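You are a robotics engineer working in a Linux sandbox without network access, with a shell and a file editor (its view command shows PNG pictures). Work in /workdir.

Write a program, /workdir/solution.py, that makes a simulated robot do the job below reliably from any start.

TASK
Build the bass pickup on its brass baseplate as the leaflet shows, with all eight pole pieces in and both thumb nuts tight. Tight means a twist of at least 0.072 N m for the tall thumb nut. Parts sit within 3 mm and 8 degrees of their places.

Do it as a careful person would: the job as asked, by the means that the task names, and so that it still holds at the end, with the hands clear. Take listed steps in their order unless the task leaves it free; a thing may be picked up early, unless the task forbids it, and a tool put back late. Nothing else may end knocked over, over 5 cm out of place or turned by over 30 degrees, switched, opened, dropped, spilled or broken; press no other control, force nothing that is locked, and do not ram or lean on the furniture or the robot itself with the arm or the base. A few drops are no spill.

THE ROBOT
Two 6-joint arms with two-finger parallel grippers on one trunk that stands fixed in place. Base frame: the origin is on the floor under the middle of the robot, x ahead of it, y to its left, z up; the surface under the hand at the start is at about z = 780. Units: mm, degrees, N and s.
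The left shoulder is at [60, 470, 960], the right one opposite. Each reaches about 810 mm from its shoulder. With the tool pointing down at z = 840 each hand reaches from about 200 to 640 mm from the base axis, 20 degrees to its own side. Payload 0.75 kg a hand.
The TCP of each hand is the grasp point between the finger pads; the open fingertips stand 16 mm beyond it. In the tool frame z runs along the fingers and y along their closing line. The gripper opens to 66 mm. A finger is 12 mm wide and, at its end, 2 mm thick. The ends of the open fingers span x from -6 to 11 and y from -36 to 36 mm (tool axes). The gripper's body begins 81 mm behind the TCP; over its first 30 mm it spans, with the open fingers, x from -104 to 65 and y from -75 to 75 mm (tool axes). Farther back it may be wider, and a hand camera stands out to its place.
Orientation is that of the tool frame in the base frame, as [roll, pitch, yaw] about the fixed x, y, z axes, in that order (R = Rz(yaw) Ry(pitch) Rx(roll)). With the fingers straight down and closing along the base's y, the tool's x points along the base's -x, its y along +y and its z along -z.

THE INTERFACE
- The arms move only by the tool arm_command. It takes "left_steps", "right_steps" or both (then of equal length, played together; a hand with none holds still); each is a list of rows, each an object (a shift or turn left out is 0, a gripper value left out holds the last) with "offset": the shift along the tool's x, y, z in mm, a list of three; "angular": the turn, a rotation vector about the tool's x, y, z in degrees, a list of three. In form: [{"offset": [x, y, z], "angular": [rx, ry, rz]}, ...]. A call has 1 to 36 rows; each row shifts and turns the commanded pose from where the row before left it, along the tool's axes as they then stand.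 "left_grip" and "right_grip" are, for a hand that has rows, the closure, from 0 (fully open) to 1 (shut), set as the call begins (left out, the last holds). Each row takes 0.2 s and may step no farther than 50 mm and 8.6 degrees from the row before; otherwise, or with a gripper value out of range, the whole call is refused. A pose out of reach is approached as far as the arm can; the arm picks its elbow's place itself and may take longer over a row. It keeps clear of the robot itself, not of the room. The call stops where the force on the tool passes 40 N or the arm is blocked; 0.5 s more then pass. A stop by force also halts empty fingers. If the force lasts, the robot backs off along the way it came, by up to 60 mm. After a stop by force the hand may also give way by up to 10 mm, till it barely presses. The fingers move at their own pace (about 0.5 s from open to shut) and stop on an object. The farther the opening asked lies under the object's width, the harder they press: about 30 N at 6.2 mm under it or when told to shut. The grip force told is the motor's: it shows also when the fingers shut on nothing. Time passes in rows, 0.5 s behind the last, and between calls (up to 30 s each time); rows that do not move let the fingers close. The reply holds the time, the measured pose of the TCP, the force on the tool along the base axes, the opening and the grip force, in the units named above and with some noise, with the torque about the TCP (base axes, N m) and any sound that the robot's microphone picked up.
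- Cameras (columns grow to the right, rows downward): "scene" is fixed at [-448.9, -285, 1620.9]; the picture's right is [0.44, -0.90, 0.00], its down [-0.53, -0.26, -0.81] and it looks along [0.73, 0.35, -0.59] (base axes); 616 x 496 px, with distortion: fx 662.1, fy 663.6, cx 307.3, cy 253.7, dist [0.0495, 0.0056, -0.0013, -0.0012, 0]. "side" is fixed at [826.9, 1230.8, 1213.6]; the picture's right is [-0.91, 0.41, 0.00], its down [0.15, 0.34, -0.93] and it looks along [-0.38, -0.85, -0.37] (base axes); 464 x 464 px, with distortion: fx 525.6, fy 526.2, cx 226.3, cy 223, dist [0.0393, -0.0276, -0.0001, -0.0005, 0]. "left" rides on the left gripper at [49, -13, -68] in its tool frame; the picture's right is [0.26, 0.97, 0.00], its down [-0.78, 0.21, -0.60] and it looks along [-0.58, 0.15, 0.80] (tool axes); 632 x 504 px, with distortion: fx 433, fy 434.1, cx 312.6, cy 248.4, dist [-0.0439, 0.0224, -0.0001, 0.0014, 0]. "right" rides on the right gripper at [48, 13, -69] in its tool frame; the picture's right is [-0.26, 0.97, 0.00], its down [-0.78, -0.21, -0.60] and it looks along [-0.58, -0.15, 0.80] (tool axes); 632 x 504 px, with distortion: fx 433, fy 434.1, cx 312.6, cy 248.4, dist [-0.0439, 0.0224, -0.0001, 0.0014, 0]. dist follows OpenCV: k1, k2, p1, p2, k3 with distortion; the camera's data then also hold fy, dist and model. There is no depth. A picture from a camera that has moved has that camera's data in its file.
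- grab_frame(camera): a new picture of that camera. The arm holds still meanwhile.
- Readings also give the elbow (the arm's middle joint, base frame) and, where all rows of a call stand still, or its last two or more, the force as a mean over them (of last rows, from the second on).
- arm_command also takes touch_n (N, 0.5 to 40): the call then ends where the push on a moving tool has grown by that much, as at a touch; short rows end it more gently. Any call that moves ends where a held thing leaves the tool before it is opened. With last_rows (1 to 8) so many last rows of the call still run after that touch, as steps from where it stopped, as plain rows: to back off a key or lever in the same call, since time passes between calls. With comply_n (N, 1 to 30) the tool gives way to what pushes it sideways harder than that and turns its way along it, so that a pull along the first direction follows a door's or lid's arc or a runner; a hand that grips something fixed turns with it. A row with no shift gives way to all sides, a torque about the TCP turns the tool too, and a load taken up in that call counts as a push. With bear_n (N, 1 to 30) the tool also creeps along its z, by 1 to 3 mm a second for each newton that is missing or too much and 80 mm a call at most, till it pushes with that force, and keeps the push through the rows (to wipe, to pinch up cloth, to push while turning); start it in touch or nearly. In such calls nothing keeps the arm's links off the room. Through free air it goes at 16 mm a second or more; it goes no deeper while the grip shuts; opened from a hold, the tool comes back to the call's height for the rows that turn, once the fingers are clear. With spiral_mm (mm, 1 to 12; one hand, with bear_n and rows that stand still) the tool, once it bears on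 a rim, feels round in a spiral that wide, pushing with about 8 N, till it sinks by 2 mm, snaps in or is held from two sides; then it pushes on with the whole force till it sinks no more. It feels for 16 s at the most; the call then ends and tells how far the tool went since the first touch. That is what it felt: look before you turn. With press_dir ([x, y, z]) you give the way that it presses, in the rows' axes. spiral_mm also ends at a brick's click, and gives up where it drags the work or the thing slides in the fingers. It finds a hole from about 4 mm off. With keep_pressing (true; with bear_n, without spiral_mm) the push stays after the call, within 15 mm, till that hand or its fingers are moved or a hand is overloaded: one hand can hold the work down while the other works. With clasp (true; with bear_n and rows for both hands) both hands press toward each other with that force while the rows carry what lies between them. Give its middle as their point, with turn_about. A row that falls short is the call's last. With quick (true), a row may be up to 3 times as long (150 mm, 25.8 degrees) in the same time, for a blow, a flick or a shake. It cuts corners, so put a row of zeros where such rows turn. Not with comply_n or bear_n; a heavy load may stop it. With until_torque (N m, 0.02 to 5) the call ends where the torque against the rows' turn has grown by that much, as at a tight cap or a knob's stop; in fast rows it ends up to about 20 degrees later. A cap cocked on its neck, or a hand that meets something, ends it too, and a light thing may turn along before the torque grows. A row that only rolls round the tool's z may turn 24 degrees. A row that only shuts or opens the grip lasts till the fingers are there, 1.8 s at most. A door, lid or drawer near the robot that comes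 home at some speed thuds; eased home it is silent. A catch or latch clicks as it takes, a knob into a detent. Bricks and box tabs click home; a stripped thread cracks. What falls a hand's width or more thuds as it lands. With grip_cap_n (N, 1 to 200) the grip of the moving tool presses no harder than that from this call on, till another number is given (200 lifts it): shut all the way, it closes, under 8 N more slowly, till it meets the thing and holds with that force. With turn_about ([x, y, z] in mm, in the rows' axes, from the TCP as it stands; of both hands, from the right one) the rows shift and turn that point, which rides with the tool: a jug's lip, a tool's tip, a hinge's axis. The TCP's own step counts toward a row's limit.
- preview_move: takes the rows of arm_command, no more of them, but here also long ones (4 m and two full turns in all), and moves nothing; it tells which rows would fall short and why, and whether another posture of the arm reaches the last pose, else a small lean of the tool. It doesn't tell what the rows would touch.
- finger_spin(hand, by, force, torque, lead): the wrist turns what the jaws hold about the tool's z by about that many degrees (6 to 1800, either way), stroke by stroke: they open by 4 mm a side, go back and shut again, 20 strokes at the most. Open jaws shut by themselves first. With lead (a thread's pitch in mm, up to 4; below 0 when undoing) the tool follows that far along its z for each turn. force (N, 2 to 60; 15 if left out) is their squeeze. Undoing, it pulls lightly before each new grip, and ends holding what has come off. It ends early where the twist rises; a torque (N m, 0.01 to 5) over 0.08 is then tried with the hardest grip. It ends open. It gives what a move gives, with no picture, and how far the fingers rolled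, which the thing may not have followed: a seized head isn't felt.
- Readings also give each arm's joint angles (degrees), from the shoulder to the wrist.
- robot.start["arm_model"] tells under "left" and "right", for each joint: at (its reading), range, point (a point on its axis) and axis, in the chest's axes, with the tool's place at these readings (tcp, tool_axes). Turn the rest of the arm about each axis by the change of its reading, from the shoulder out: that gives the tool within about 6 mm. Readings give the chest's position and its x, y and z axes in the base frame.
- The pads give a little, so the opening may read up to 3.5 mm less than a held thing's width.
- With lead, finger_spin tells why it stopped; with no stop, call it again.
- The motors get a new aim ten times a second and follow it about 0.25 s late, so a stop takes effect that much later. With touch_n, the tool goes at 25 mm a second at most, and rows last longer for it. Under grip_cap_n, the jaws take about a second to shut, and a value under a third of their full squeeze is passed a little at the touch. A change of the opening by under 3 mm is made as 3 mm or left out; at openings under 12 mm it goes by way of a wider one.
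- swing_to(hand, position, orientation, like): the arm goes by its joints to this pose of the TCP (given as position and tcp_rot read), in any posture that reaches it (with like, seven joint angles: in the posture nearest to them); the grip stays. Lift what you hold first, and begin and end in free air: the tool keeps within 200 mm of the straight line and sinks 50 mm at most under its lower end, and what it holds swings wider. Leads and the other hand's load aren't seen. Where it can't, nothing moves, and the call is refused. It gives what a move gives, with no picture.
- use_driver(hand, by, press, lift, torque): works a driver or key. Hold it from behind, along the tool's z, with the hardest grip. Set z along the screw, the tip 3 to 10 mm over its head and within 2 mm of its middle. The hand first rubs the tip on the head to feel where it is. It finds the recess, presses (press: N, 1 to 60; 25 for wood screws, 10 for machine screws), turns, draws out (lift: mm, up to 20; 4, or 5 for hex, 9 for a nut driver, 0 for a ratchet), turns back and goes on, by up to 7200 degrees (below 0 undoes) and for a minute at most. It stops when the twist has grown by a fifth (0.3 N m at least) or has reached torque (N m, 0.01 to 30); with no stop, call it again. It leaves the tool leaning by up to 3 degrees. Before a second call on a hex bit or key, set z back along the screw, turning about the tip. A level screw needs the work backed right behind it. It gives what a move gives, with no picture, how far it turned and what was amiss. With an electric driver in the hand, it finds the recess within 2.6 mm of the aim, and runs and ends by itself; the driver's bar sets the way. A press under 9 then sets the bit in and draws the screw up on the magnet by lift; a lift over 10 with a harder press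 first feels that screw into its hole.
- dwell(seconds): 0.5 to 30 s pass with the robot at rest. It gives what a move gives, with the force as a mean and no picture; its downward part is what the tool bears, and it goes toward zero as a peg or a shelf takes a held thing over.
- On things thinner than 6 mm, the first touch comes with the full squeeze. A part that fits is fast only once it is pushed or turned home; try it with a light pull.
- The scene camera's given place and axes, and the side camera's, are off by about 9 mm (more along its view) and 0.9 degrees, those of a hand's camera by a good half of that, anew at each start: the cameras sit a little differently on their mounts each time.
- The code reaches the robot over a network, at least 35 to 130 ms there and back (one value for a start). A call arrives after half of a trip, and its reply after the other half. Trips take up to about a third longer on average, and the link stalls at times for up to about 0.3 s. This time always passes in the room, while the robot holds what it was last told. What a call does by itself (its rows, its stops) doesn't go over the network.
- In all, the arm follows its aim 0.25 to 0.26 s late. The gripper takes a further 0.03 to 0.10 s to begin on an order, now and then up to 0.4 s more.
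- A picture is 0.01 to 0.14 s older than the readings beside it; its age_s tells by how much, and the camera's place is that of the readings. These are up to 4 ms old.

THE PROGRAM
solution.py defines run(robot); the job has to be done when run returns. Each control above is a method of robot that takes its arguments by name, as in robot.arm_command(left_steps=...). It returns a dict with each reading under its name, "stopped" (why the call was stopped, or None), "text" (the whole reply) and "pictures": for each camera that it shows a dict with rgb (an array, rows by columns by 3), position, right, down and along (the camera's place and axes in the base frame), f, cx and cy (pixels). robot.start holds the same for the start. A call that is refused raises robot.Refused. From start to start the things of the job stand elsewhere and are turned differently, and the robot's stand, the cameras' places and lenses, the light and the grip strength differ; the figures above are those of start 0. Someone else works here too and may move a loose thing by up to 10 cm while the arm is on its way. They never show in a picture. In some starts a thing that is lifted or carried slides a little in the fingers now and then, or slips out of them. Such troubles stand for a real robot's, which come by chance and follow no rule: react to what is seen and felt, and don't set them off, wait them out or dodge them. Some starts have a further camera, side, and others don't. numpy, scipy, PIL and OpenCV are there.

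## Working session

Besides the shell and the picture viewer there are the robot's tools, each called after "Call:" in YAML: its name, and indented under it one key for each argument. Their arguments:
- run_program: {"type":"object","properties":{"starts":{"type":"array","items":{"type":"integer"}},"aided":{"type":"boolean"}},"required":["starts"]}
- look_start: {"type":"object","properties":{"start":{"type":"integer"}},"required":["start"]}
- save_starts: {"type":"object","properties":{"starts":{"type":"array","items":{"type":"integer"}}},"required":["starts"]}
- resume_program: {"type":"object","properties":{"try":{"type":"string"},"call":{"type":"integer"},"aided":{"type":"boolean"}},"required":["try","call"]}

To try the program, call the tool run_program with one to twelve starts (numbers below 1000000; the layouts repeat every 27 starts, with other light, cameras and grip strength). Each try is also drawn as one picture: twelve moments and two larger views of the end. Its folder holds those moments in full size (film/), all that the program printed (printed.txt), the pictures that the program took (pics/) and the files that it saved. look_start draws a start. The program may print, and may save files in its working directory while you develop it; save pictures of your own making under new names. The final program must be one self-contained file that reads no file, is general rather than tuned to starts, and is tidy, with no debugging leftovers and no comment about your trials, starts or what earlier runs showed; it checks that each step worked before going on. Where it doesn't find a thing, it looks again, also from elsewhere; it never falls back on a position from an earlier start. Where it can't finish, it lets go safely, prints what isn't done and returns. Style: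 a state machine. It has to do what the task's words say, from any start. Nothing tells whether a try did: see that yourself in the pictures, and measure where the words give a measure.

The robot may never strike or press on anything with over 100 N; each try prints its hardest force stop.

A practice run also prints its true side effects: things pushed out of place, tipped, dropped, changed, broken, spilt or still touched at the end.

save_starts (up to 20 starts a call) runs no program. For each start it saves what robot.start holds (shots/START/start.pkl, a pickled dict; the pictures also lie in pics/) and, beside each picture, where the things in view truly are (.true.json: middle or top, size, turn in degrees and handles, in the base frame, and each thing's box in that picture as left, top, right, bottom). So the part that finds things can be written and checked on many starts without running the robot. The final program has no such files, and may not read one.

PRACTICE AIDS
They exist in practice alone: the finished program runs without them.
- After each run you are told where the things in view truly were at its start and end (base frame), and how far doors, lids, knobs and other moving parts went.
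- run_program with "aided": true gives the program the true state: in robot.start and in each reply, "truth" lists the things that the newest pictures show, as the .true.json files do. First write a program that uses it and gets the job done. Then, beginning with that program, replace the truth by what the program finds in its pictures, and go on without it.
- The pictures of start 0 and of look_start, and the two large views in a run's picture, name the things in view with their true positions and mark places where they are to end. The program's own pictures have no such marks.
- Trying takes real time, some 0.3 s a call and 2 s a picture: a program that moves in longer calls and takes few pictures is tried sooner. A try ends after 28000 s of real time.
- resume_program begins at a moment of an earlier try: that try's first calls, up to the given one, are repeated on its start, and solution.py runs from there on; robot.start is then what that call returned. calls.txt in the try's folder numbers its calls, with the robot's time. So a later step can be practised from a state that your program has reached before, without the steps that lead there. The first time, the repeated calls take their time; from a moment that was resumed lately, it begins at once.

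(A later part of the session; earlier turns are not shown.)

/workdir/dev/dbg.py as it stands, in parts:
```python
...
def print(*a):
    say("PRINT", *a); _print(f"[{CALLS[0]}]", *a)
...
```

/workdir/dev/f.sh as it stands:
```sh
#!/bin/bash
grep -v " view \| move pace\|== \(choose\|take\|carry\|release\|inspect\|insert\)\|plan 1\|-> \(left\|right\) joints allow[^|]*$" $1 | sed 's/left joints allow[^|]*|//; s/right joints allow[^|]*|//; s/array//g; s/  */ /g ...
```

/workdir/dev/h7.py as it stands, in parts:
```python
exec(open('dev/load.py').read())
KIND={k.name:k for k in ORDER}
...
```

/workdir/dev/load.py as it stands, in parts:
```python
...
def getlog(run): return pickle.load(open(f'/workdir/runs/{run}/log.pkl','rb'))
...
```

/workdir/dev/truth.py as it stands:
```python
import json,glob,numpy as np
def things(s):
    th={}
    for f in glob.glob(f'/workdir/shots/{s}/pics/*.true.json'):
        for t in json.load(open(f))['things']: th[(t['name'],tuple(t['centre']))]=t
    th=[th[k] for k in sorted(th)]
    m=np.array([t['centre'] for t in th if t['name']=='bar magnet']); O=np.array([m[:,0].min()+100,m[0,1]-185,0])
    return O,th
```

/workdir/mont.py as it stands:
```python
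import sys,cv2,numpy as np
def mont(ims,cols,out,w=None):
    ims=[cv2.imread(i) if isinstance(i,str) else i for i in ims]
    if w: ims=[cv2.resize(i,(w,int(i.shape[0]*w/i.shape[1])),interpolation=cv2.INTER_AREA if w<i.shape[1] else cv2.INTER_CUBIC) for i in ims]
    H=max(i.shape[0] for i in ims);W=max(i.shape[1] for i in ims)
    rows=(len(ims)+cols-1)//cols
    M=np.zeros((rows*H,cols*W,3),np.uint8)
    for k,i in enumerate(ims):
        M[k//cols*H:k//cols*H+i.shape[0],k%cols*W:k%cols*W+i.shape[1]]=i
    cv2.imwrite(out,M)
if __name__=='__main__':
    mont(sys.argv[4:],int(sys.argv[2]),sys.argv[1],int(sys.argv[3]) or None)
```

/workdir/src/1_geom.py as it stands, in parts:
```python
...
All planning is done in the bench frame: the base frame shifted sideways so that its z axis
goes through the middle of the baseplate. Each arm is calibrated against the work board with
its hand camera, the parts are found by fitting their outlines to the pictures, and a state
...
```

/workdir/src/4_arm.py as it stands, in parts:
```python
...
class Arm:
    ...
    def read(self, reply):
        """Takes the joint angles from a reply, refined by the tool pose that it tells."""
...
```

```bash
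cd /workdir; dev/f.sh runs/019_start7/log.txt 175 | grep -v "route" | awk -F'[][]' '$2>=186 && $2<=250' ; echo; dev/f.sh runs/019_start7/log.txt 175 | awk -F'[][]' '$2>=470 && $2<=520'
```

```text
[187] 355s take [ 0.48 0.51 -0.73 -0.13 0.2 0.17] F[ 1.9 -0.5 3.3] gap 33.9 g 0.1
[190] 358s held coil [-0.02 0.17 -0.89 0.64 0.18 -0.29] 0.78/120 F[ 1. -0.2 -6.6] gap 20.9 g 33.7
[190] 358s put seat 0 [-11.5 0. 802. ] up [0. 0. 1.] lean 8 open 33.9 drop 0.0
[192] 361s held coil [ 0.12 -0.01 -0.42 0.45 0.34 -0.16] 0.86/119 F[ 8. -8.3 -2.3] gap 20.9 g 33.0
[196] 365s home [-0.07 -0.22 -0.66] [-0.07 -0.07 -0.37] lead [0.1 0.18 0. ] off 0.39
[197] 366s down 3.6 [-0.14 -0.04 -3.64 0.02 0.01 -0.38] F[ 0.5 -1.1 3.4] gap 20.9 g 32.9
[198] 367s down 1.5 [-0.68 -0.24 -1.54 -0.01 0.03 -0.42] F[ 1.4 -2.1 2.2] gap 20.9 g 33.1
[199] 368s down 1.2 [-0.75 -0.2 -1.2 0.05 0.06 -0.4 ] F[-0.2 -0.9 3.8] gap 20.9 g 32.6
[200] 368s down 0.4 [-0.79 -0.13 -0.43 0.13 0.15 -0.43] F[ 1.8 -1.4 8. ] gap 20.9 g 33.2
[203] 371s seated coil 0 [ 1.03 -0.15 0.57 -0.23 -0.43 0.36] 0.97/195 first 0.97 truth (([ -5., -15., 808.]), -90.0, 0)
[203] 371s == approach coil [-93.14 264.2 799.05] left seat None makeshift lean 14 open 22.7/34.7 cpu 67
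[205] 377s seen coil [-93.14 264.2 799.05] [-0.04 0.27 -0.05] 0 deg 1.00/64
[209] 382s home [ 0.74 1.75 -11.08] [0.06 0.19 0.02] lead [-0.09 0.05 -0.01] off 1.74
[209] 382s PRINT setback in take: something is in the way of the left hand
[209] 382s == recover
[211] 384s == approach coil [-93.18 264.47 799. ] left seat None makeshift lean 14 open 22.7/34.7 cpu 69
[213] 387s seen coil [-93.18 264.47 799. ] [-0.02 0.26 -0.03] 1 deg 0.99/100
[217] 392s home [ 0.94 1.6 -10.25] [ 0.01 0.1 -0.15] lead [-0.08 0.05 -0.01] off 1.33
[217] 392s PRINT setback in take: something is in the way of the left hand
[217] 392s == recover
[219] 395s == approach coil [-93.21 264.72 798.97] left seat None makeshift lean 15 open 22.7/34.7 cpu 70
[221] 398s seen coil [-93.21 264.72 798.97] [ 0.04 0.01 -0.06] 0 deg 0.86/100
[225] 404s home [ -1.55 -0.93 -10.67] [-0.02 0.15 0.29] lead [-0.08 0.05 -0.01] off 4.46
[225] 404s PRINT setback in take: something is in the way of the left hand
[225] 404s == recover
[227] 406s == approach coil [-93.17 264.74 798.91] left seat None makeshift lean 15 open 22.7/26.7 cpu 72
[229] 413s seen coil [-93.17 264.74 798.91] [ 0.7 -0.39 -0.17] 1 deg 0.96/179
[233] 420s home [-2.94 -3.77 4.55] [-0.14 0.14 -0.18] lead [-0.12 0.06 -0.02] off 3.60
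[237] 425s home [-0.42 -0.41 0.52] [ 0.08 0.13 -0.32] lead [-0.12 0.06 -0.02] off 0.45
[241] 428s take [ 0.68 -0.84 -0.23 -0.26 0.22 -0.5 ] F[ 0.1 -0.2 3.8] gap 27.0 g 0.1
[244] 431s held coil [-0.47 0.04 -0.35 -1.64 -0.17 1.19] 0.80/207 F[ 0.3 0. -5.8] gap 21.2 g 33.0
[244] 431s put seat None [ 10. 150. 792.] up [0. 0. 1.] lean 14 open 34.2 drop 0.0
[246] 436s held coil [ 0.08 0.16 -0.12 -1.27 0.03 0.21] 0.73/211 F[-5.4 5.3 -0.8] gap 21.2 g 33.0
[246] 436s == set_down
[250] 445s home [ 7.49 8.39 -0.32] [-0.43 -0.22 -0.02] lead [-0.19 -0.07 0. ] off 11.25

[470] 809s down 4.8 [-0.59 0.59 -4.78 0.09 -0.13 -0.18] F[ 0.9 -1.2 2.4] gap 8.1 g 33.0
[471] 810s down 3.2 [-0.03 0.04 -3.24 0.11 -0.09 -0.23] F[ 2.7 -2.9 6. ] gap 8.1 g 33.2
[472] 811s down 3.2 [-0.32 0.22 -3.16 0.18 -0.02 -0.24] F[ 3.4 -2.9 9.4] gap 8.1 g 32.6
[476] 815s seated pole piece 6 [-0.16 0.13 -0.01 -0.12 -0.08 -0. ] 0.94/34 first 0.94 truth (([ 16., -4., 812.]), 18.0, 0)
[476] 815s route 0.2 0.0 21 21
[478] 819s route 0.2 0.0 21 21
[480] 820s seated pole piece 6 [ 0.17 -0.41 -0.02 0.19 0.11 -0. ] 0.84/96 first 0.84 truth (([ 16., -4., 812.]), 18.0, 0)
[480] 820s == approach pole piece [ 88.3 44.59 802.18] left seat 1 lean 20 open 9.5/21.5 cpu 172
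[480] 820s route 0.2 7.0 21 10
[482] 833s seen pole piece [ 88.3 44.59 802.18] [-0.08 0.62 -0. ] 0 deg 0.69/75
[486] 838s home [ -6.89 -58.68 18.02] [-38.7 -19.19 51.5 ] lead [0.2 0.16 0.02] off 61.50
[490] 850s  {} -> stops so far: 1, the hardest at 105 N | stopped in row 3 (left hand): the force on the tool passed its limit at 105 N (the readings are from after the stop);
[490] 850s PRINT setback in take: the left arm was stopped: stopped in row 3 (left hand): the force on the tool passed its limit at 105 N (the readings are from after the stop
[490] 850s == recover
[491] 851s == approach pole piece [ 87.26 82.8 802.13] left seat 1 lean 20 open 9.5/21.5 cpu 184
[492] 864s route 0.2 4.0 -7 21
[494] 870s seen pole piece [ 87.26 82.8 802.13] [ 0.32 -0.41 -0.02] 0 deg 0.77/78
[498] 875s home [-0.59 0.23 0.48] [-0.34 0.07 0.22] lead [-0.01 -0.19 0.04] off 0.44
[502] 878s take [-0.12 0.16 0.4 -0.36 0.14 0.05] F[-6.1 3.4 3.1] gap 20.9 g 0.2
[505] 881s held pole piece [ 0.16 0.3 -0.26 0.01 0.06 0. ] 0.77/43 F[ 0.8 0.9 -5.5] gap 8.1 g 33.2
[505] 881s put seat 1 [-11.5 -9.5 802. ] up [0. 0. 1.] lean 20 open 21.1 drop 2.3
[505] 881s route 0.2 2.0 18 21
[507] 884s held pole piece [ 0.1 0.01 -0.14 0.07 -0.14 -0.02] 0.79/43 F[0.5 1.3 1.9] gap 8.1 g 32.7
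[507] 884s hole [ 1.05 -0.12] 0.44/108
[511] 889s home [-0.05 -0.2 -0.14] [ 0.02 0.19 -0.03] lead [0.09 0.17 0. ] off 0.20
[512] 890s down 9.3 [ 0.18 -0.58 -9.33 -0.02 0.19 -0.05] F[ 0.6 -1.7 3.8] gap 8.1 g 32.6
[513] 891s down 4.3 [-0.01 -0.52 -4.35 -0.12 0.12 -0.12] F[0.4 0.6 3.5] gap 8.1 g 33.0
[514] 892s down 3.8 [-0.35 -0.17 -3.78 0. 0.23 -0.13] F[ 1.2 -0.8 4.7] gap 8.1 g 32.7
[515] 892s down 3.6 [-0.66 -0.06 -3.57 0.05 0.28 -0.14] F[-0.9 0.5 6.6] gap 8.1 g 32.8
[516] 893s down 3.5 [-0.87 0.5 -3.46 0.18 0.37 -0.18] F[-1.1 0.6 11. ] gap 8.1 g 33.1
[517] 894s down 3.3 [-0.79 1.24 -3.31 0.39 0.53 -0.3 ] F[-2.5 1. 15.6] gap 8.1 g 32.9
```

```bash
cd /workdir; cat > dev/tb.py <<'EOF'
exec(open('dev/load.py').read())
# changes of the baseplate and the board over a run
for a in sys.argv[1:]:
    run=a.replace('s','_start'); O,_=things(int(run.split('start')[1])%27 if int(run.split('start')[1])>39 else int(run.split('start')[1])); last={}; out=[]
    for e in getlog(run):
        if e[0]!='truth': continue
        for t in e[2]:
            if 'baseplate' in t['name'] or 'board' in t['name'] and 'work' in t['name']:
                s=np.r_[np.array(t['centre'])-O,t['yaw'],t['tilt']]; n=t['name'][-5:]
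                if n not in last or np.abs(s-last[n]).max()>1.5: out.append('%d:%s%s'%(e[1],n,s.astype(int).tolist())); last[n]=s
    print(a,*out)
EOF
OPENBLAS_NUM_THREADS=1 python dev/tb.py 019s7 019s10 019s9 019s18 018s3 018s6 018s26 018s2
```

```text
019s7 7:plate[0, 0, 800, -90, 0] 20:board[-20, 0, 789, -90, 0] 836:plate[4, -1, 802, -92, 4] 1295:plate[6, -1, 802, -92, 4] 1503:board[-20, -2, 789, -90, 0]
019s10 7:board[-20, 0, 789, -90, 0] 9:plate[0, 0, 800, -90, 0] 854:plate[21, -6, 803, -109, 0] 1044:plate[23, -7, 803, -110, 0]
019s9 9:board[-20, 0, 789, -90, 0] 11:plate[0, 0, 800, -90, 0] 739:plate[1, -1, 802, -91, 3] 775:plate[0, -1, 800, -90, 0] 989:plate[1, 1, 800, -90, 0]
019s18 11:plate[0, 0, 800, -90, 0] 15:board[-20, 0, 789, -90, 0]
018s3 7:plate[0, 0, 800, -90, 0] 17:board[-20, 0, 789, -90, 0] 993:plate[0, -1, 802, -91, 3]
018s6 7:plate[0, 0, 800, -90, 0] 11:board[-20, 0, 789, -90, 0] 133:plate[1, 0, 802, -89, 3] 152:plate[3, 0, 802, -90, 3] 154:plate[1, 0, 802, -91, 3] 171:plate[0, -1, 800, -90, 0] 173:plate[0, 1, 800, -90, 0] 826:plate[0, -1, 800, -90, 0]
018s26 7:plate[0, 0, 800, -90, 0] 17:board[-20, 0, 789, -90, 0]
018s2 7:plate[0, 0, 800, -90, 0] 16:board[-20, 0, 789, -90, 0]
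```

```bash
cd /workdir && ls && ls runs | tail -5 && cat src/8_job.py
```

```text
__pycache__
build.sh
dev
mont.py
pics
resume.py
runs
shots
solution.py
src
start0
tab.py
v
018_start6
019_start10
019_start18
019_start7
019_start9


# ---------------------------------------------------------------- the job

STAND_OFF, EMPTY_GAP, MOST_FAILURES, MOST_ROUNDS = 16.0, 3.0, 12, 80

# A nut needs at least so many degrees to come down. The torques read for tight allow for the wrist's own friction.
LEAST_TURN, SNUG_TORQUE, TIGHT_TORQUE, AMPLE_TORQUE = 1900, 0.1, 0.11, 0.165


class Job:
    """The state machine. Each state is a method that returns the next state, or None at the end."""

    def __init__(self, robot):
        self.robot, self.rng = robot, np.random.default_rng(1)
        origin, _ = find_bench([View(robot.start["pictures"][name]) for name in ("scene", "left", "right")])
        self.origin = origin  #dev
        self.arms = [Arm(robot, hand, origin) for hand in ("left", "right")]
        self.furniture = FURNITURE.hulls + [box(-700, 195 - origin[0], -900, 900, 700, 840)]
        self.arm, self.parts, self.transfer, self.held, self.aimed = None, [], None, None, None
        self.nut, self.strokes, self.filled = None, None, []
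        self.surveyed, self.obstructed, self.lost_at, self.failures, self.rounds = False, False, None, 0, 0

    def run(self):
        state = self.survey
        while state:
            try:
                note("state", self, state)  #dev
                state = state()
            except (Setback, self.robot.Refused) as trouble:
                print(f"setback in {state.__name__}: {trouble}")
                self.failures += 1
                state = self.recover if self.failures <= MOST_FAILURES else self.leave if self.failures < MOST_FAILURES + 4 else None
        self.report()

    def report(self):
        undone = [f"{n} x {kind.name} not fitted" for kind in ORDER
                  if (n := len(kind.seats) - sum(part.kind is kind and part.seat is not None for part in self.parts))]
        undone += ["a thumb nut not tight" for _ in self.slack_nuts()]
        print("Not done: " + ", ".join(undone) if undone else "The pickup is built and both thumb nuts are tight.")

    # What is known.

    def room(self, without=None):
        return Room(self.furniture + BENCH.hulls + [hull for part in self.others(without) for hull in part.hulls()])

    def others(self, part):
        return [other for other in self.parts if other is not part]

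    def missing(self):
        return {kind: len(kind.seats) - sum(part.kind is kind for part in self.parts) for kind in ORDER}

    def slack_nuts(self):
        return [part for part in self.parts if part.kind is NUT and part.seat is not None and not part.tight]

    def lose(self, part, place):
        """Strikes a part off; it has to be looked for."""
        print(f"a {part.kind.name} is not where it should be")
        self.parts, self.lost_at, self.failures = self.others(part), place, self.failures + 1
        return self.search

    # Getting about and looking.

    def travel(self, arm, q, **options):
        if self.arm not in (arm, None):
            self.park(self.arm)
        self.arm, cloud, carried = arm, hand_balls(max(arm.gap, options.get("gap", 0))), None
        if self.held is not None:
            carried = self.transfer.part
            cloud = np.vstack([cloud, moved(self.held, carried.kind.balls)])
        if not within_limits(q, -2):
            raise Setback(f"the {arm.hand} arm cannot reach its goal")
        arm.take_aim()
        arm.follow(self.room(carried).route(arm, q, cloud, self.rng), **options)

    def park(self, arm):
        self.travel(arm, np.r_[backward(pose(DOWN, (210, 0, 150)))[:5], np.clip(arm.q[5], -160, 160)])
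        self.arm = None

    def look(self):
        """Takes a picture, and learns from it where the arm is and whether the board has slid."""
        arm, view = self.arm, self.arm.picture()
        if self.held is not None:
            self.transfer.part.T = arm.tool() @ self.held
        others = occluders(self.parts)
        sighting = arm.locate(view, BENCH, others, 0.5 * self.surveyed)
        if self.surveyed and view.share < 0.75:
            wide = copy.copy(view)
            if arm.locate(wide, BENCH, others, 7) and wide.share > max(view.share + 0.15, 0.75):
                self.slide(planar(wide.T @ inverse(arm.cameras(view.q, arm.errors))))
                sighting = arm.locate(view, BENCH, others, 0.5)
        arm.learn(view, sighting)
        return view

    def slide(self, motion):
        note("slide", difference(np.eye(4), motion))  #dev
        self.furniture = [Hull(carry(motion, hull.corners)) for hull in self.furniture]
        for arm in self.arms:
            arm.slide(motion)
        for part in self.parts:
            if not inside(BOARD, part.centre):
                part.T = motion @ part.T

    def tour(self, region, distance, arms=None):
        """Pictures of a region from several sides."""
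        stops, views = viewpoints(arms or self.arms, self.room(), region, distance, self.rng), []
        for arm in sorted(self.arms, key=lambda a: a is not self.arm):
            left = [q for who, q in stops if who is arm]
            while left:
                if arm.sightings:
                    k = np.argmin([np.abs(q - arm.q).max() for q in left])
                else:
                    k = np.argmax([len(arm.foresee(q).trace(BENCH, np.eye(4))) for q in left])
                self.travel(arm, left.pop(k), gap=FULL_GAP)
                views.append(self.look())
        return views

    def take_stock(self, views, region):
        """Finds the loose parts in a region anew. The longer things have gone wrong, the less proof it asks."""
        known = [part for part in self.parts if part.seat is None and inside(region, part.centre)]
        self.parts = [part for part in self.parts if part not in known]
        self.parts += find_parts(views, self.missing(), region, self.parts, known, min(0.02 * self.failures, 0.15))
        note("stock", self)  #dev

    def find_again(self, part):
        """The pose of a loose part in a close view, or None if it is no longer about there."""
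        found = find_parts([self.look()], {part.kind: 1}, around(part.centre, 15), self.others(part), [part])
        note("seen", part, found)  #dev
        return part.kind.nearest(found[0].T, part.T) if found else None

    def is_seated(self, part, views):
        """Whether pictures show a part in its seat; None if they don't show it. One picture has to show it more exactly."""
        kind, T = part.kind, fit_seated(views, part, self.others(part))
        if T is None:
            return None
        seat = kind.nearest(shift(z=-THREAD * part.tight) @ kind.seats[part.seat], T)
        off = difference(seat @ shift(*kind.middle), T @ shift(*kind.middle))
        seated = np.linalg.norm(off[:3]) < (1.8 if kind is COIL and len(views) == 1 else 2.7) and np.linalg.norm(off[3:]) < 6
        if seated or len(views) > 1:
            part.T = nudge(seat, off * [1, 1, 0, 0, 0, 1]) if seated else T
        return seated

    def verify(self, parts, views):
        """Gives the state to go on with if pictures show that one of these parts is not in its seat, else None."""
        for part in parts:
            seated = self.is_seated(part, views)
            if seated is None:
                return self.lose(part, part.centre)
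            if not seated:
                print(f"the {part.kind.name} does not sit right")
                part.seat, self.failures = None, self.failures + 1
                return self.choose
        return None

    def look_in_seats(self, views):
        """Takes back parts that were struck off although they sit where they were let go."""
        for kind, seat in self.filled:
            part = Part(kind, kind.seats[seat], seat)
            if self.missing()[kind] and seat in free_seats(kind, self.parts) and self.is_seated(part, views):
                self.parts.append(part)

    # Handling a part.

    def measure_held(self):
        """Looks at the part in the fingers and learns how it sits there."""
        part = self.transfer.part
        if self.arm.gap < EMPTY_GAP:
            raise Setback(f"the {part.kind.name} is not in the fingers")
        view = self.look()
        self.held = fit_held(view, part.kind, self.held, self.others(part), self.transfer.makeshift)
        return view

    def height(self):
        """How far the held part is above its target."""
        kind = self.transfer.part.kind
        return kind.centre(self.arm.tool() @ self.held)[2] - kind.centre(self.aimed)[2]

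    def keys(self):
        """The points of the held part that have to meet the seat, in the tool's frame."""
        return carry(self.held @ inverse(self.aimed) @ self.transfer.target, self.transfer.part.kind.keys)

    def lower(self, height):
        """Lowers the held part to a height, or until something holds it up."""
        start, sent, pushed = self.height(), 0, 0
        for _ in range(40):
            if self.height() < height + 0.7 or pushed > 3.5:
                break
            step = np.clip(0.7 * (self.height() - height), 1.5, min(6.5 - pushed, 6))
            sent -= self.arm.advance(shift(z=self.height() - step) @ self.aimed @ inverse(self.held), -Z, self.keys())[2]
            pushed = sent - (start - self.height())
            note("miss", f"down {self.height():.1f}", difference(self.arm.tool() @ self.held, self.aimed), self.arm)  #dev
        if pushed > 2:
            self.arm.glide([(pushed - 1) * Z])

    def aim_at_hole(self, view):
        """Shifts a pole piece's target to where the hole of its coil is seen."""
        coil = next(part for part in self.parts if part.kind is COIL and part.seat == self.transfer.seat // len(HOLES))
        fit = fit_part([view], COIL, coil.T, self.others(coil), (5, 3, 2), [0.5, 0.5, 0.1], [0.05, 0.05, 0.5])
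        holes = carry(fit.T if fit.share > 0.6 else coil.T, np.outer(HOLES, X))
        offsets = (holes - self.transfer.target[:3, 3]) * [1, 1, 0]
        motion = shift(*offsets[np.linalg.norm(offsets, axis=1).argmin()])
        note("hole", motion[:2, 3], f"{fit.share:.2f}/{fit.seen}")  #dev
        self.aimed, self.transfer.target = motion @ self.aimed, motion @ self.transfer.target

    # The states.

    def survey(self):
        """Calibrates both arms and finds the parts."""
        for arm in self.arms:
            rises = arm.q - np.outer(np.arange(40), np.eye(6)[1])
            arm.take_aim()
            arm.follow(rises[:2 + np.argmax(arm.tool(rises)[:, 2, 3] > 1100)])
        self.arm = None
        self.park(self.arms[1])
        views = self.tour(ZONE, 270)
        if min(len(arm.sightings) for arm in self.arms) < 3:
            raise Setback("the work board is not recognised")
        for arm in self.arms:
            arm.find_fingers([view for view in views if view.arm is arm])
        for view in views:
            view.arm.locate(view, BENCH, occluders([]))
        note("keep", "survey", [slim(v) for v in views])  #dev
        self.surveyed = True
        self.take_stock(views, ZONE)
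        return self.search if any(self.missing().values()) else self.choose

    def search(self):
        """Looks for missing parts: near the place where one was lost, then all over the bench."""
        regions = [(ZONE, self.rng.uniform(210, 270))]
        if self.lost_at is not None:
            regions.insert(0, (around(np.clip(self.lost_at[:2], ZONE[::2], ZONE[1::2]), 110), 220))
        self.lost_at = None
        for region, distance in regions:
            views = self.tour(region, distance)
            self.look_in_seats(views)
            self.take_stock(views, region)
            if not any(self.missing().values()):
                break
        return self.choose

    def choose(self):
        """Picks the next step of the leaflet."""
        self.rounds += 1
        if self.failures > MOST_FAILURES or self.rounds > MOST_ROUNDS:
            return self.leave
        if self.obstructed:
            return self.audit
        if self.slack_nuts():
            return self.align
        kind = next((kind for kind in ORDER if free_seats(kind, self.parts)), None)
        if kind is None:
            return self.review
        if any(part.kind is kind and part.seat is None for part in self.parts):
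            self.transfer = plan_take(kind, self.parts, self.room, self.arms, self.arm, self.rng, 1.5 * min(self.failures, 4))
            if self.transfer:
                return self.approach
        print(f"no {kind.name} is within reach")
        self.parts = [part for part in self.parts if part.kind is not kind or part.seat is not None]
        self.failures += 3
        return self.search

    def approach(self):
        """Hovers over the chosen part and has a close look at it."""
        part, arm, take = self.transfer.part, self.transfer.arm, self.transfer.take
        self.travel(arm, arm.joints(take.tool @ shift(z=-HOVER)), gap=take.opening)
        expected, T = part.T, self.find_again(part)
        if T is None:
            return self.lose(part, part.centre)
        part.T, take.tool = T, T @ inverse(expected) @ take.tool
        off = difference(expected, T)
        return self.take if np.linalg.norm(off[:3]) < 4 and np.linalg.norm(off[3:]) < 8 else self.choose

    def take(self):
        part, arm, take = self.transfer.part, self.arm, self.transfer.take
        way = take.tool[:3, 2]
        arm.home(take.tool @ shift(z=-STAND_OFF), way, 0.5 + (take.opening - take.width) / 10, -part.centre * [1, 0.1, 0], tries=3)
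        for back in (10, 5, 2, 0):
            arm.advance(take.tool @ shift(z=-back), way)
        note("miss", "take", difference(arm.tool() @ shift(*PINCH), take.tool @ shift(*PINCH)), arm)  #dev
        slip = difference(shift(*PINCH), inverse(arm.tool()) @ take.tool @ shift(*PINCH)) * [1, 0, 1, 0, 1, 0]
        self.held = nudge(shift(*PINCH), slip) @ shift(*-PINCH) @ inverse(take.tool) @ part.T
        arm.grip(0)
        arm.rise(HOVER)
        self.measure_held()
        return self.carry

    def carry(self):
        """Brings the held part over its seat, or over a free place from which it can be taken better."""
        transfer, arm = self.transfer, self.arm
        if not plan_put(transfer, self.held, arm.gap + 1, self.parts, self.room(transfer.part), self.rng):
            raise Setback(f"there is no place for the {transfer.part.kind.name}")
        note("put", transfer)  #dev
        self.aimed = transfer.put.tool @ self.held
        self.travel(arm, arm.joints(shift(z=HOVER) @ transfer.put.tool), pace=30)
        view = self.measure_held()
        off = difference(transfer.put.tool, self.aimed @ inverse(self.held))
        if np.linalg.norm(off[:3]) > 3 or np.linalg.norm(off[3:]) > 5:
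            self.failures += 0.5
            return self.carry if self.failures <= MOST_FAILURES else self.leave
        if transfer.seat is None:
            return self.set_down
        if transfer.part.kind is POLE:
            self.aim_at_hole(view)
        return self.insert

    def set_down(self):
        drop = self.transfer.put.drop
        self.arm.home(shift(z=drop + 5) @ self.aimed @ inverse(self.held), -Z, 2, X, tries=1)
        self.lower(drop)
        return self.release

    def insert(self):
        """Lowers the held part into its seat, feeling for it where it is held up."""
        kind, arm, drop = self.transfer.part.kind, self.arm, self.transfer.put.drop
        self.obstructed = True
        for attempt in range(3):
            arm.home(shift(z=kind.entry + 2.5) @ self.aimed @ inverse(self.held), -Z, 0.6, self.aimed[:3, 3] * [1, 1, 0], self.keys())
            self.lower(drop)
            if self.height() > kind.entry + 3:
                break
            enough, before = max(kind.guided, drop + 1) + 0.3 * attempt, np.inf
            while enough < self.height() < before - 2:
                before = self.height()
                arm.feel(2.5 + attempt / 2)
                self.measure_held()
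                note("miss", f"felt {self.height():.1f}", difference(self.arm.tool() @ self.held, self.aimed), self.arm)  #dev
            if self.height() <= enough:
                self.obstructed = False
                return self.release
            arm.rise(kind.entry + 25 - self.height())
            self.measure_held()
        raise Setback(f"the {kind.name} does not go in")

    def release(self):
        transfer, arm = self.transfer, self.arm
        if arm.gap < EMPTY_GAP:
            raise Setback(f"the {transfer.part.kind.name} is not in the fingers")
        arm.grip(transfer.put.opening)
        self.held, transfer.part.T, transfer.part.seat = None, transfer.target, transfer.seat
        arm.rise(HOVER, -arm.tool()[:3, 2])
        return self.inspect

    def inspect(self):
        """Checks where the part has ended up."""
        part = self.transfer.part
        if part.seat is None:
            part.moves += 1
            self.failures += part.moves > 3
            if not part.kind.round:
                part.T = pose(aligning(part.T[:3, 2], Z) @ part.T[:3, :3], np.r_[part.T[:2, 3], BOARD_Z])
            T = self.find_again(part)
            if T is None:
                return self.lose(part, part.centre)
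            part.T = T
            return self.choose
        self.filled.append((part.kind, part.seat))
        if part.kind is MAGNET or not self.is_seated(part, [self.look()]):
            state = self.verify([part], self.tour(around(part.centre, 25), 170, [self.arm]))
            if state is not None:
                return state
        self.failures = 0
        return self.choose

    def audit(self):
        """After a part would not go in, checks those that were fitted last."""
        self.obstructed, fitted = False, [part for part in self.parts if part.seat is not None]
        uppermost = max((part.kind for part in fitted), key=ORDER.index, default=NUT)
        if uppermost is NUT:
            return self.choose
        return self.verify([part for part in fitted if part.kind is uppermost], self.tour(around(np.zeros(2), 45), 180)) or self.choose

    def align(self):
        """Sets the open fingers round a slack nut."""
        self.nut = self.slack_nuts()[0]
        self.strokes = plan_strokes(self.nut, self.room(self.nut), self.arms, self.arm)
        if self.strokes is None:
            raise Setback("no arm can get at the thumb nut")
        arm, middle, span = self.strokes
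        note("strokes", arm.hand, span, "lean %.0f" % angle(middle[:3, 2], -Z), carry(middle, PINCH[None])[0])  #dev
        self.travel(arm, arm.joints(shift(z=HOVER) @ middle), gap=NUT_OPEN)
        self.look()
        arm.home(shift(z=14) @ middle, -Z, 0.8, middle[:3, 3] * Y, tries=3)
        for height in (9, 5, 2, 0):
            arm.advance(shift(z=height) @ middle, -Z)
        return self.tighten if self.nut.snug else self.run_down

    def rolled(self):
        """How far the hand is into its stroke, in degrees."""
        arm, middle, span = self.strokes
        return span / 2 + difference(np.eye(4), inverse(middle) @ arm.tool())[5]

    def run_down(self):
        """Runs the nut down its stud in strokes of the wrist, until the twist rises."""
        (arm, middle, span), nut, offset = self.strokes, self.nut, np.zeros(6)
        for stroke in range(int(3600 / span)):
            goal = np.r_[arm.joints(middle)[:5], backward(arm.aim)[5]]
            arm.roll(-self.rolled(), 23.9, NUT_OPEN, [forward(goal - lag(goal, STILL) + offset)])
            if stroke % 6 == 5:
                self.look()
            off = arm.misses(middle, AXLE[None])[0]
            note("stroke", self)  #dev
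            if np.linalg.norm(off / [3.5, 3.5, 5.5]) > 1:
                self.failures += 0.25 if stroke else 1
                return self.let_go
            if np.linalg.norm(off) > 1.3:
                offset[:5] += 0.4 * (arm.joints(middle) - arm.q)[:5]
            nut.snug = not arm.roll(span - 0.6, 23.9, NUT_HELD - 2 * (nut.turned > LEAST_TURN), until_torque=SNUG_TORQUE)
            nut.turned += self.rolled()
            if nut.snug:
                nut.T = shift(z=-THREAD) @ NUT.seats[nut.seat]
                return self.let_go
        print("the thumb nut turns without getting tight")
        nut.snug = True
        return self.let_go

    def tighten(self):
        """Twists the nut in small steps with the hardest grip, until the torque is ample or the fingers keep slipping."""
        (arm, _, span), nut, torque = self.strokes, self.nut, 0
        for _ in range(3):
            arm.roll(-self.rolled(), 12, NUT_OPEN)
            arm.grip(0)
            twists = []
            while len(twists) < span // 4 and torque < AMPLE_TORQUE:
                twists.append(arm.twist(4))
                torque = max(torque, sum(twists[-3:]) / 3)
                note("stroke", self, twists[-1])  #dev
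            nut.turned += self.rolled()
            if not TIGHT_TORQUE / 2 < torque < AMPLE_TORQUE:
                break
        nut.snug = nut.tight = torque > TIGHT_TORQUE and nut.turned > LEAST_TURN
        note("tight", nut.tight, round(nut.turned), "%.3f" % torque)  #dev
        self.failures = 0 if nut.tight else self.failures + 1
        return self.let_go

    def let_go(self):
        self.arm.play([STILL], NUT_OPEN)
        self.arm.rise(HOVER)
        return self.choose

    def review(self):
        """A last look at all that can still be seen."""
        views = self.tour(around(np.zeros(2), 70), 190)
        for part in self.parts:
            if part.kind in (POLE, COVER, NUT) and part.seat is not None and not self.is_seated(part, views):
                print(f"a {part.kind.name} is not seen in its seat")
        return self.leave

    def recover(self):
        """Gets the hand clear after a setback. A part that is still held will be put down and taken anew."""
        arm = self.arm
        if not self.surveyed:
            return self.survey
        if arm is None:
            return self.choose
        dropped = self.held is not None and arm.gap < EMPTY_GAP
        if dropped or self.held is None:
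            self.held = None
            arm.grip(arm.gap + 5)
        height = carry(arm.tool(), PINCH[None])[0, 2]
        if height < 855:
            arm.rise(860 - height)
        if dropped:
            return self.lose(self.transfer.part, arm.tool()[:3, 3])
        if self.held is None:
            return self.choose
        self.transfer.seat = self.transfer.target = None
        self.measure_held()
        return self.carry

    def leave(self):
        """Sets down what is still held and takes the hand away."""
        arm = self.arm
        if self.held is not None:
            self.aimed = self.transfer.target = arm.tool() @ self.held
            arm.engage(arm.tool(), -Z, X)
            self.lower(TABLE_Z - self.aimed[2, 3])
            self.held = None
            arm.grip(arm.gap + 8)
            arm.rise(HOVER)
        if arm is not None:
            self.park(arm)
        return None


def run(robot):
    Job(robot).run()
```

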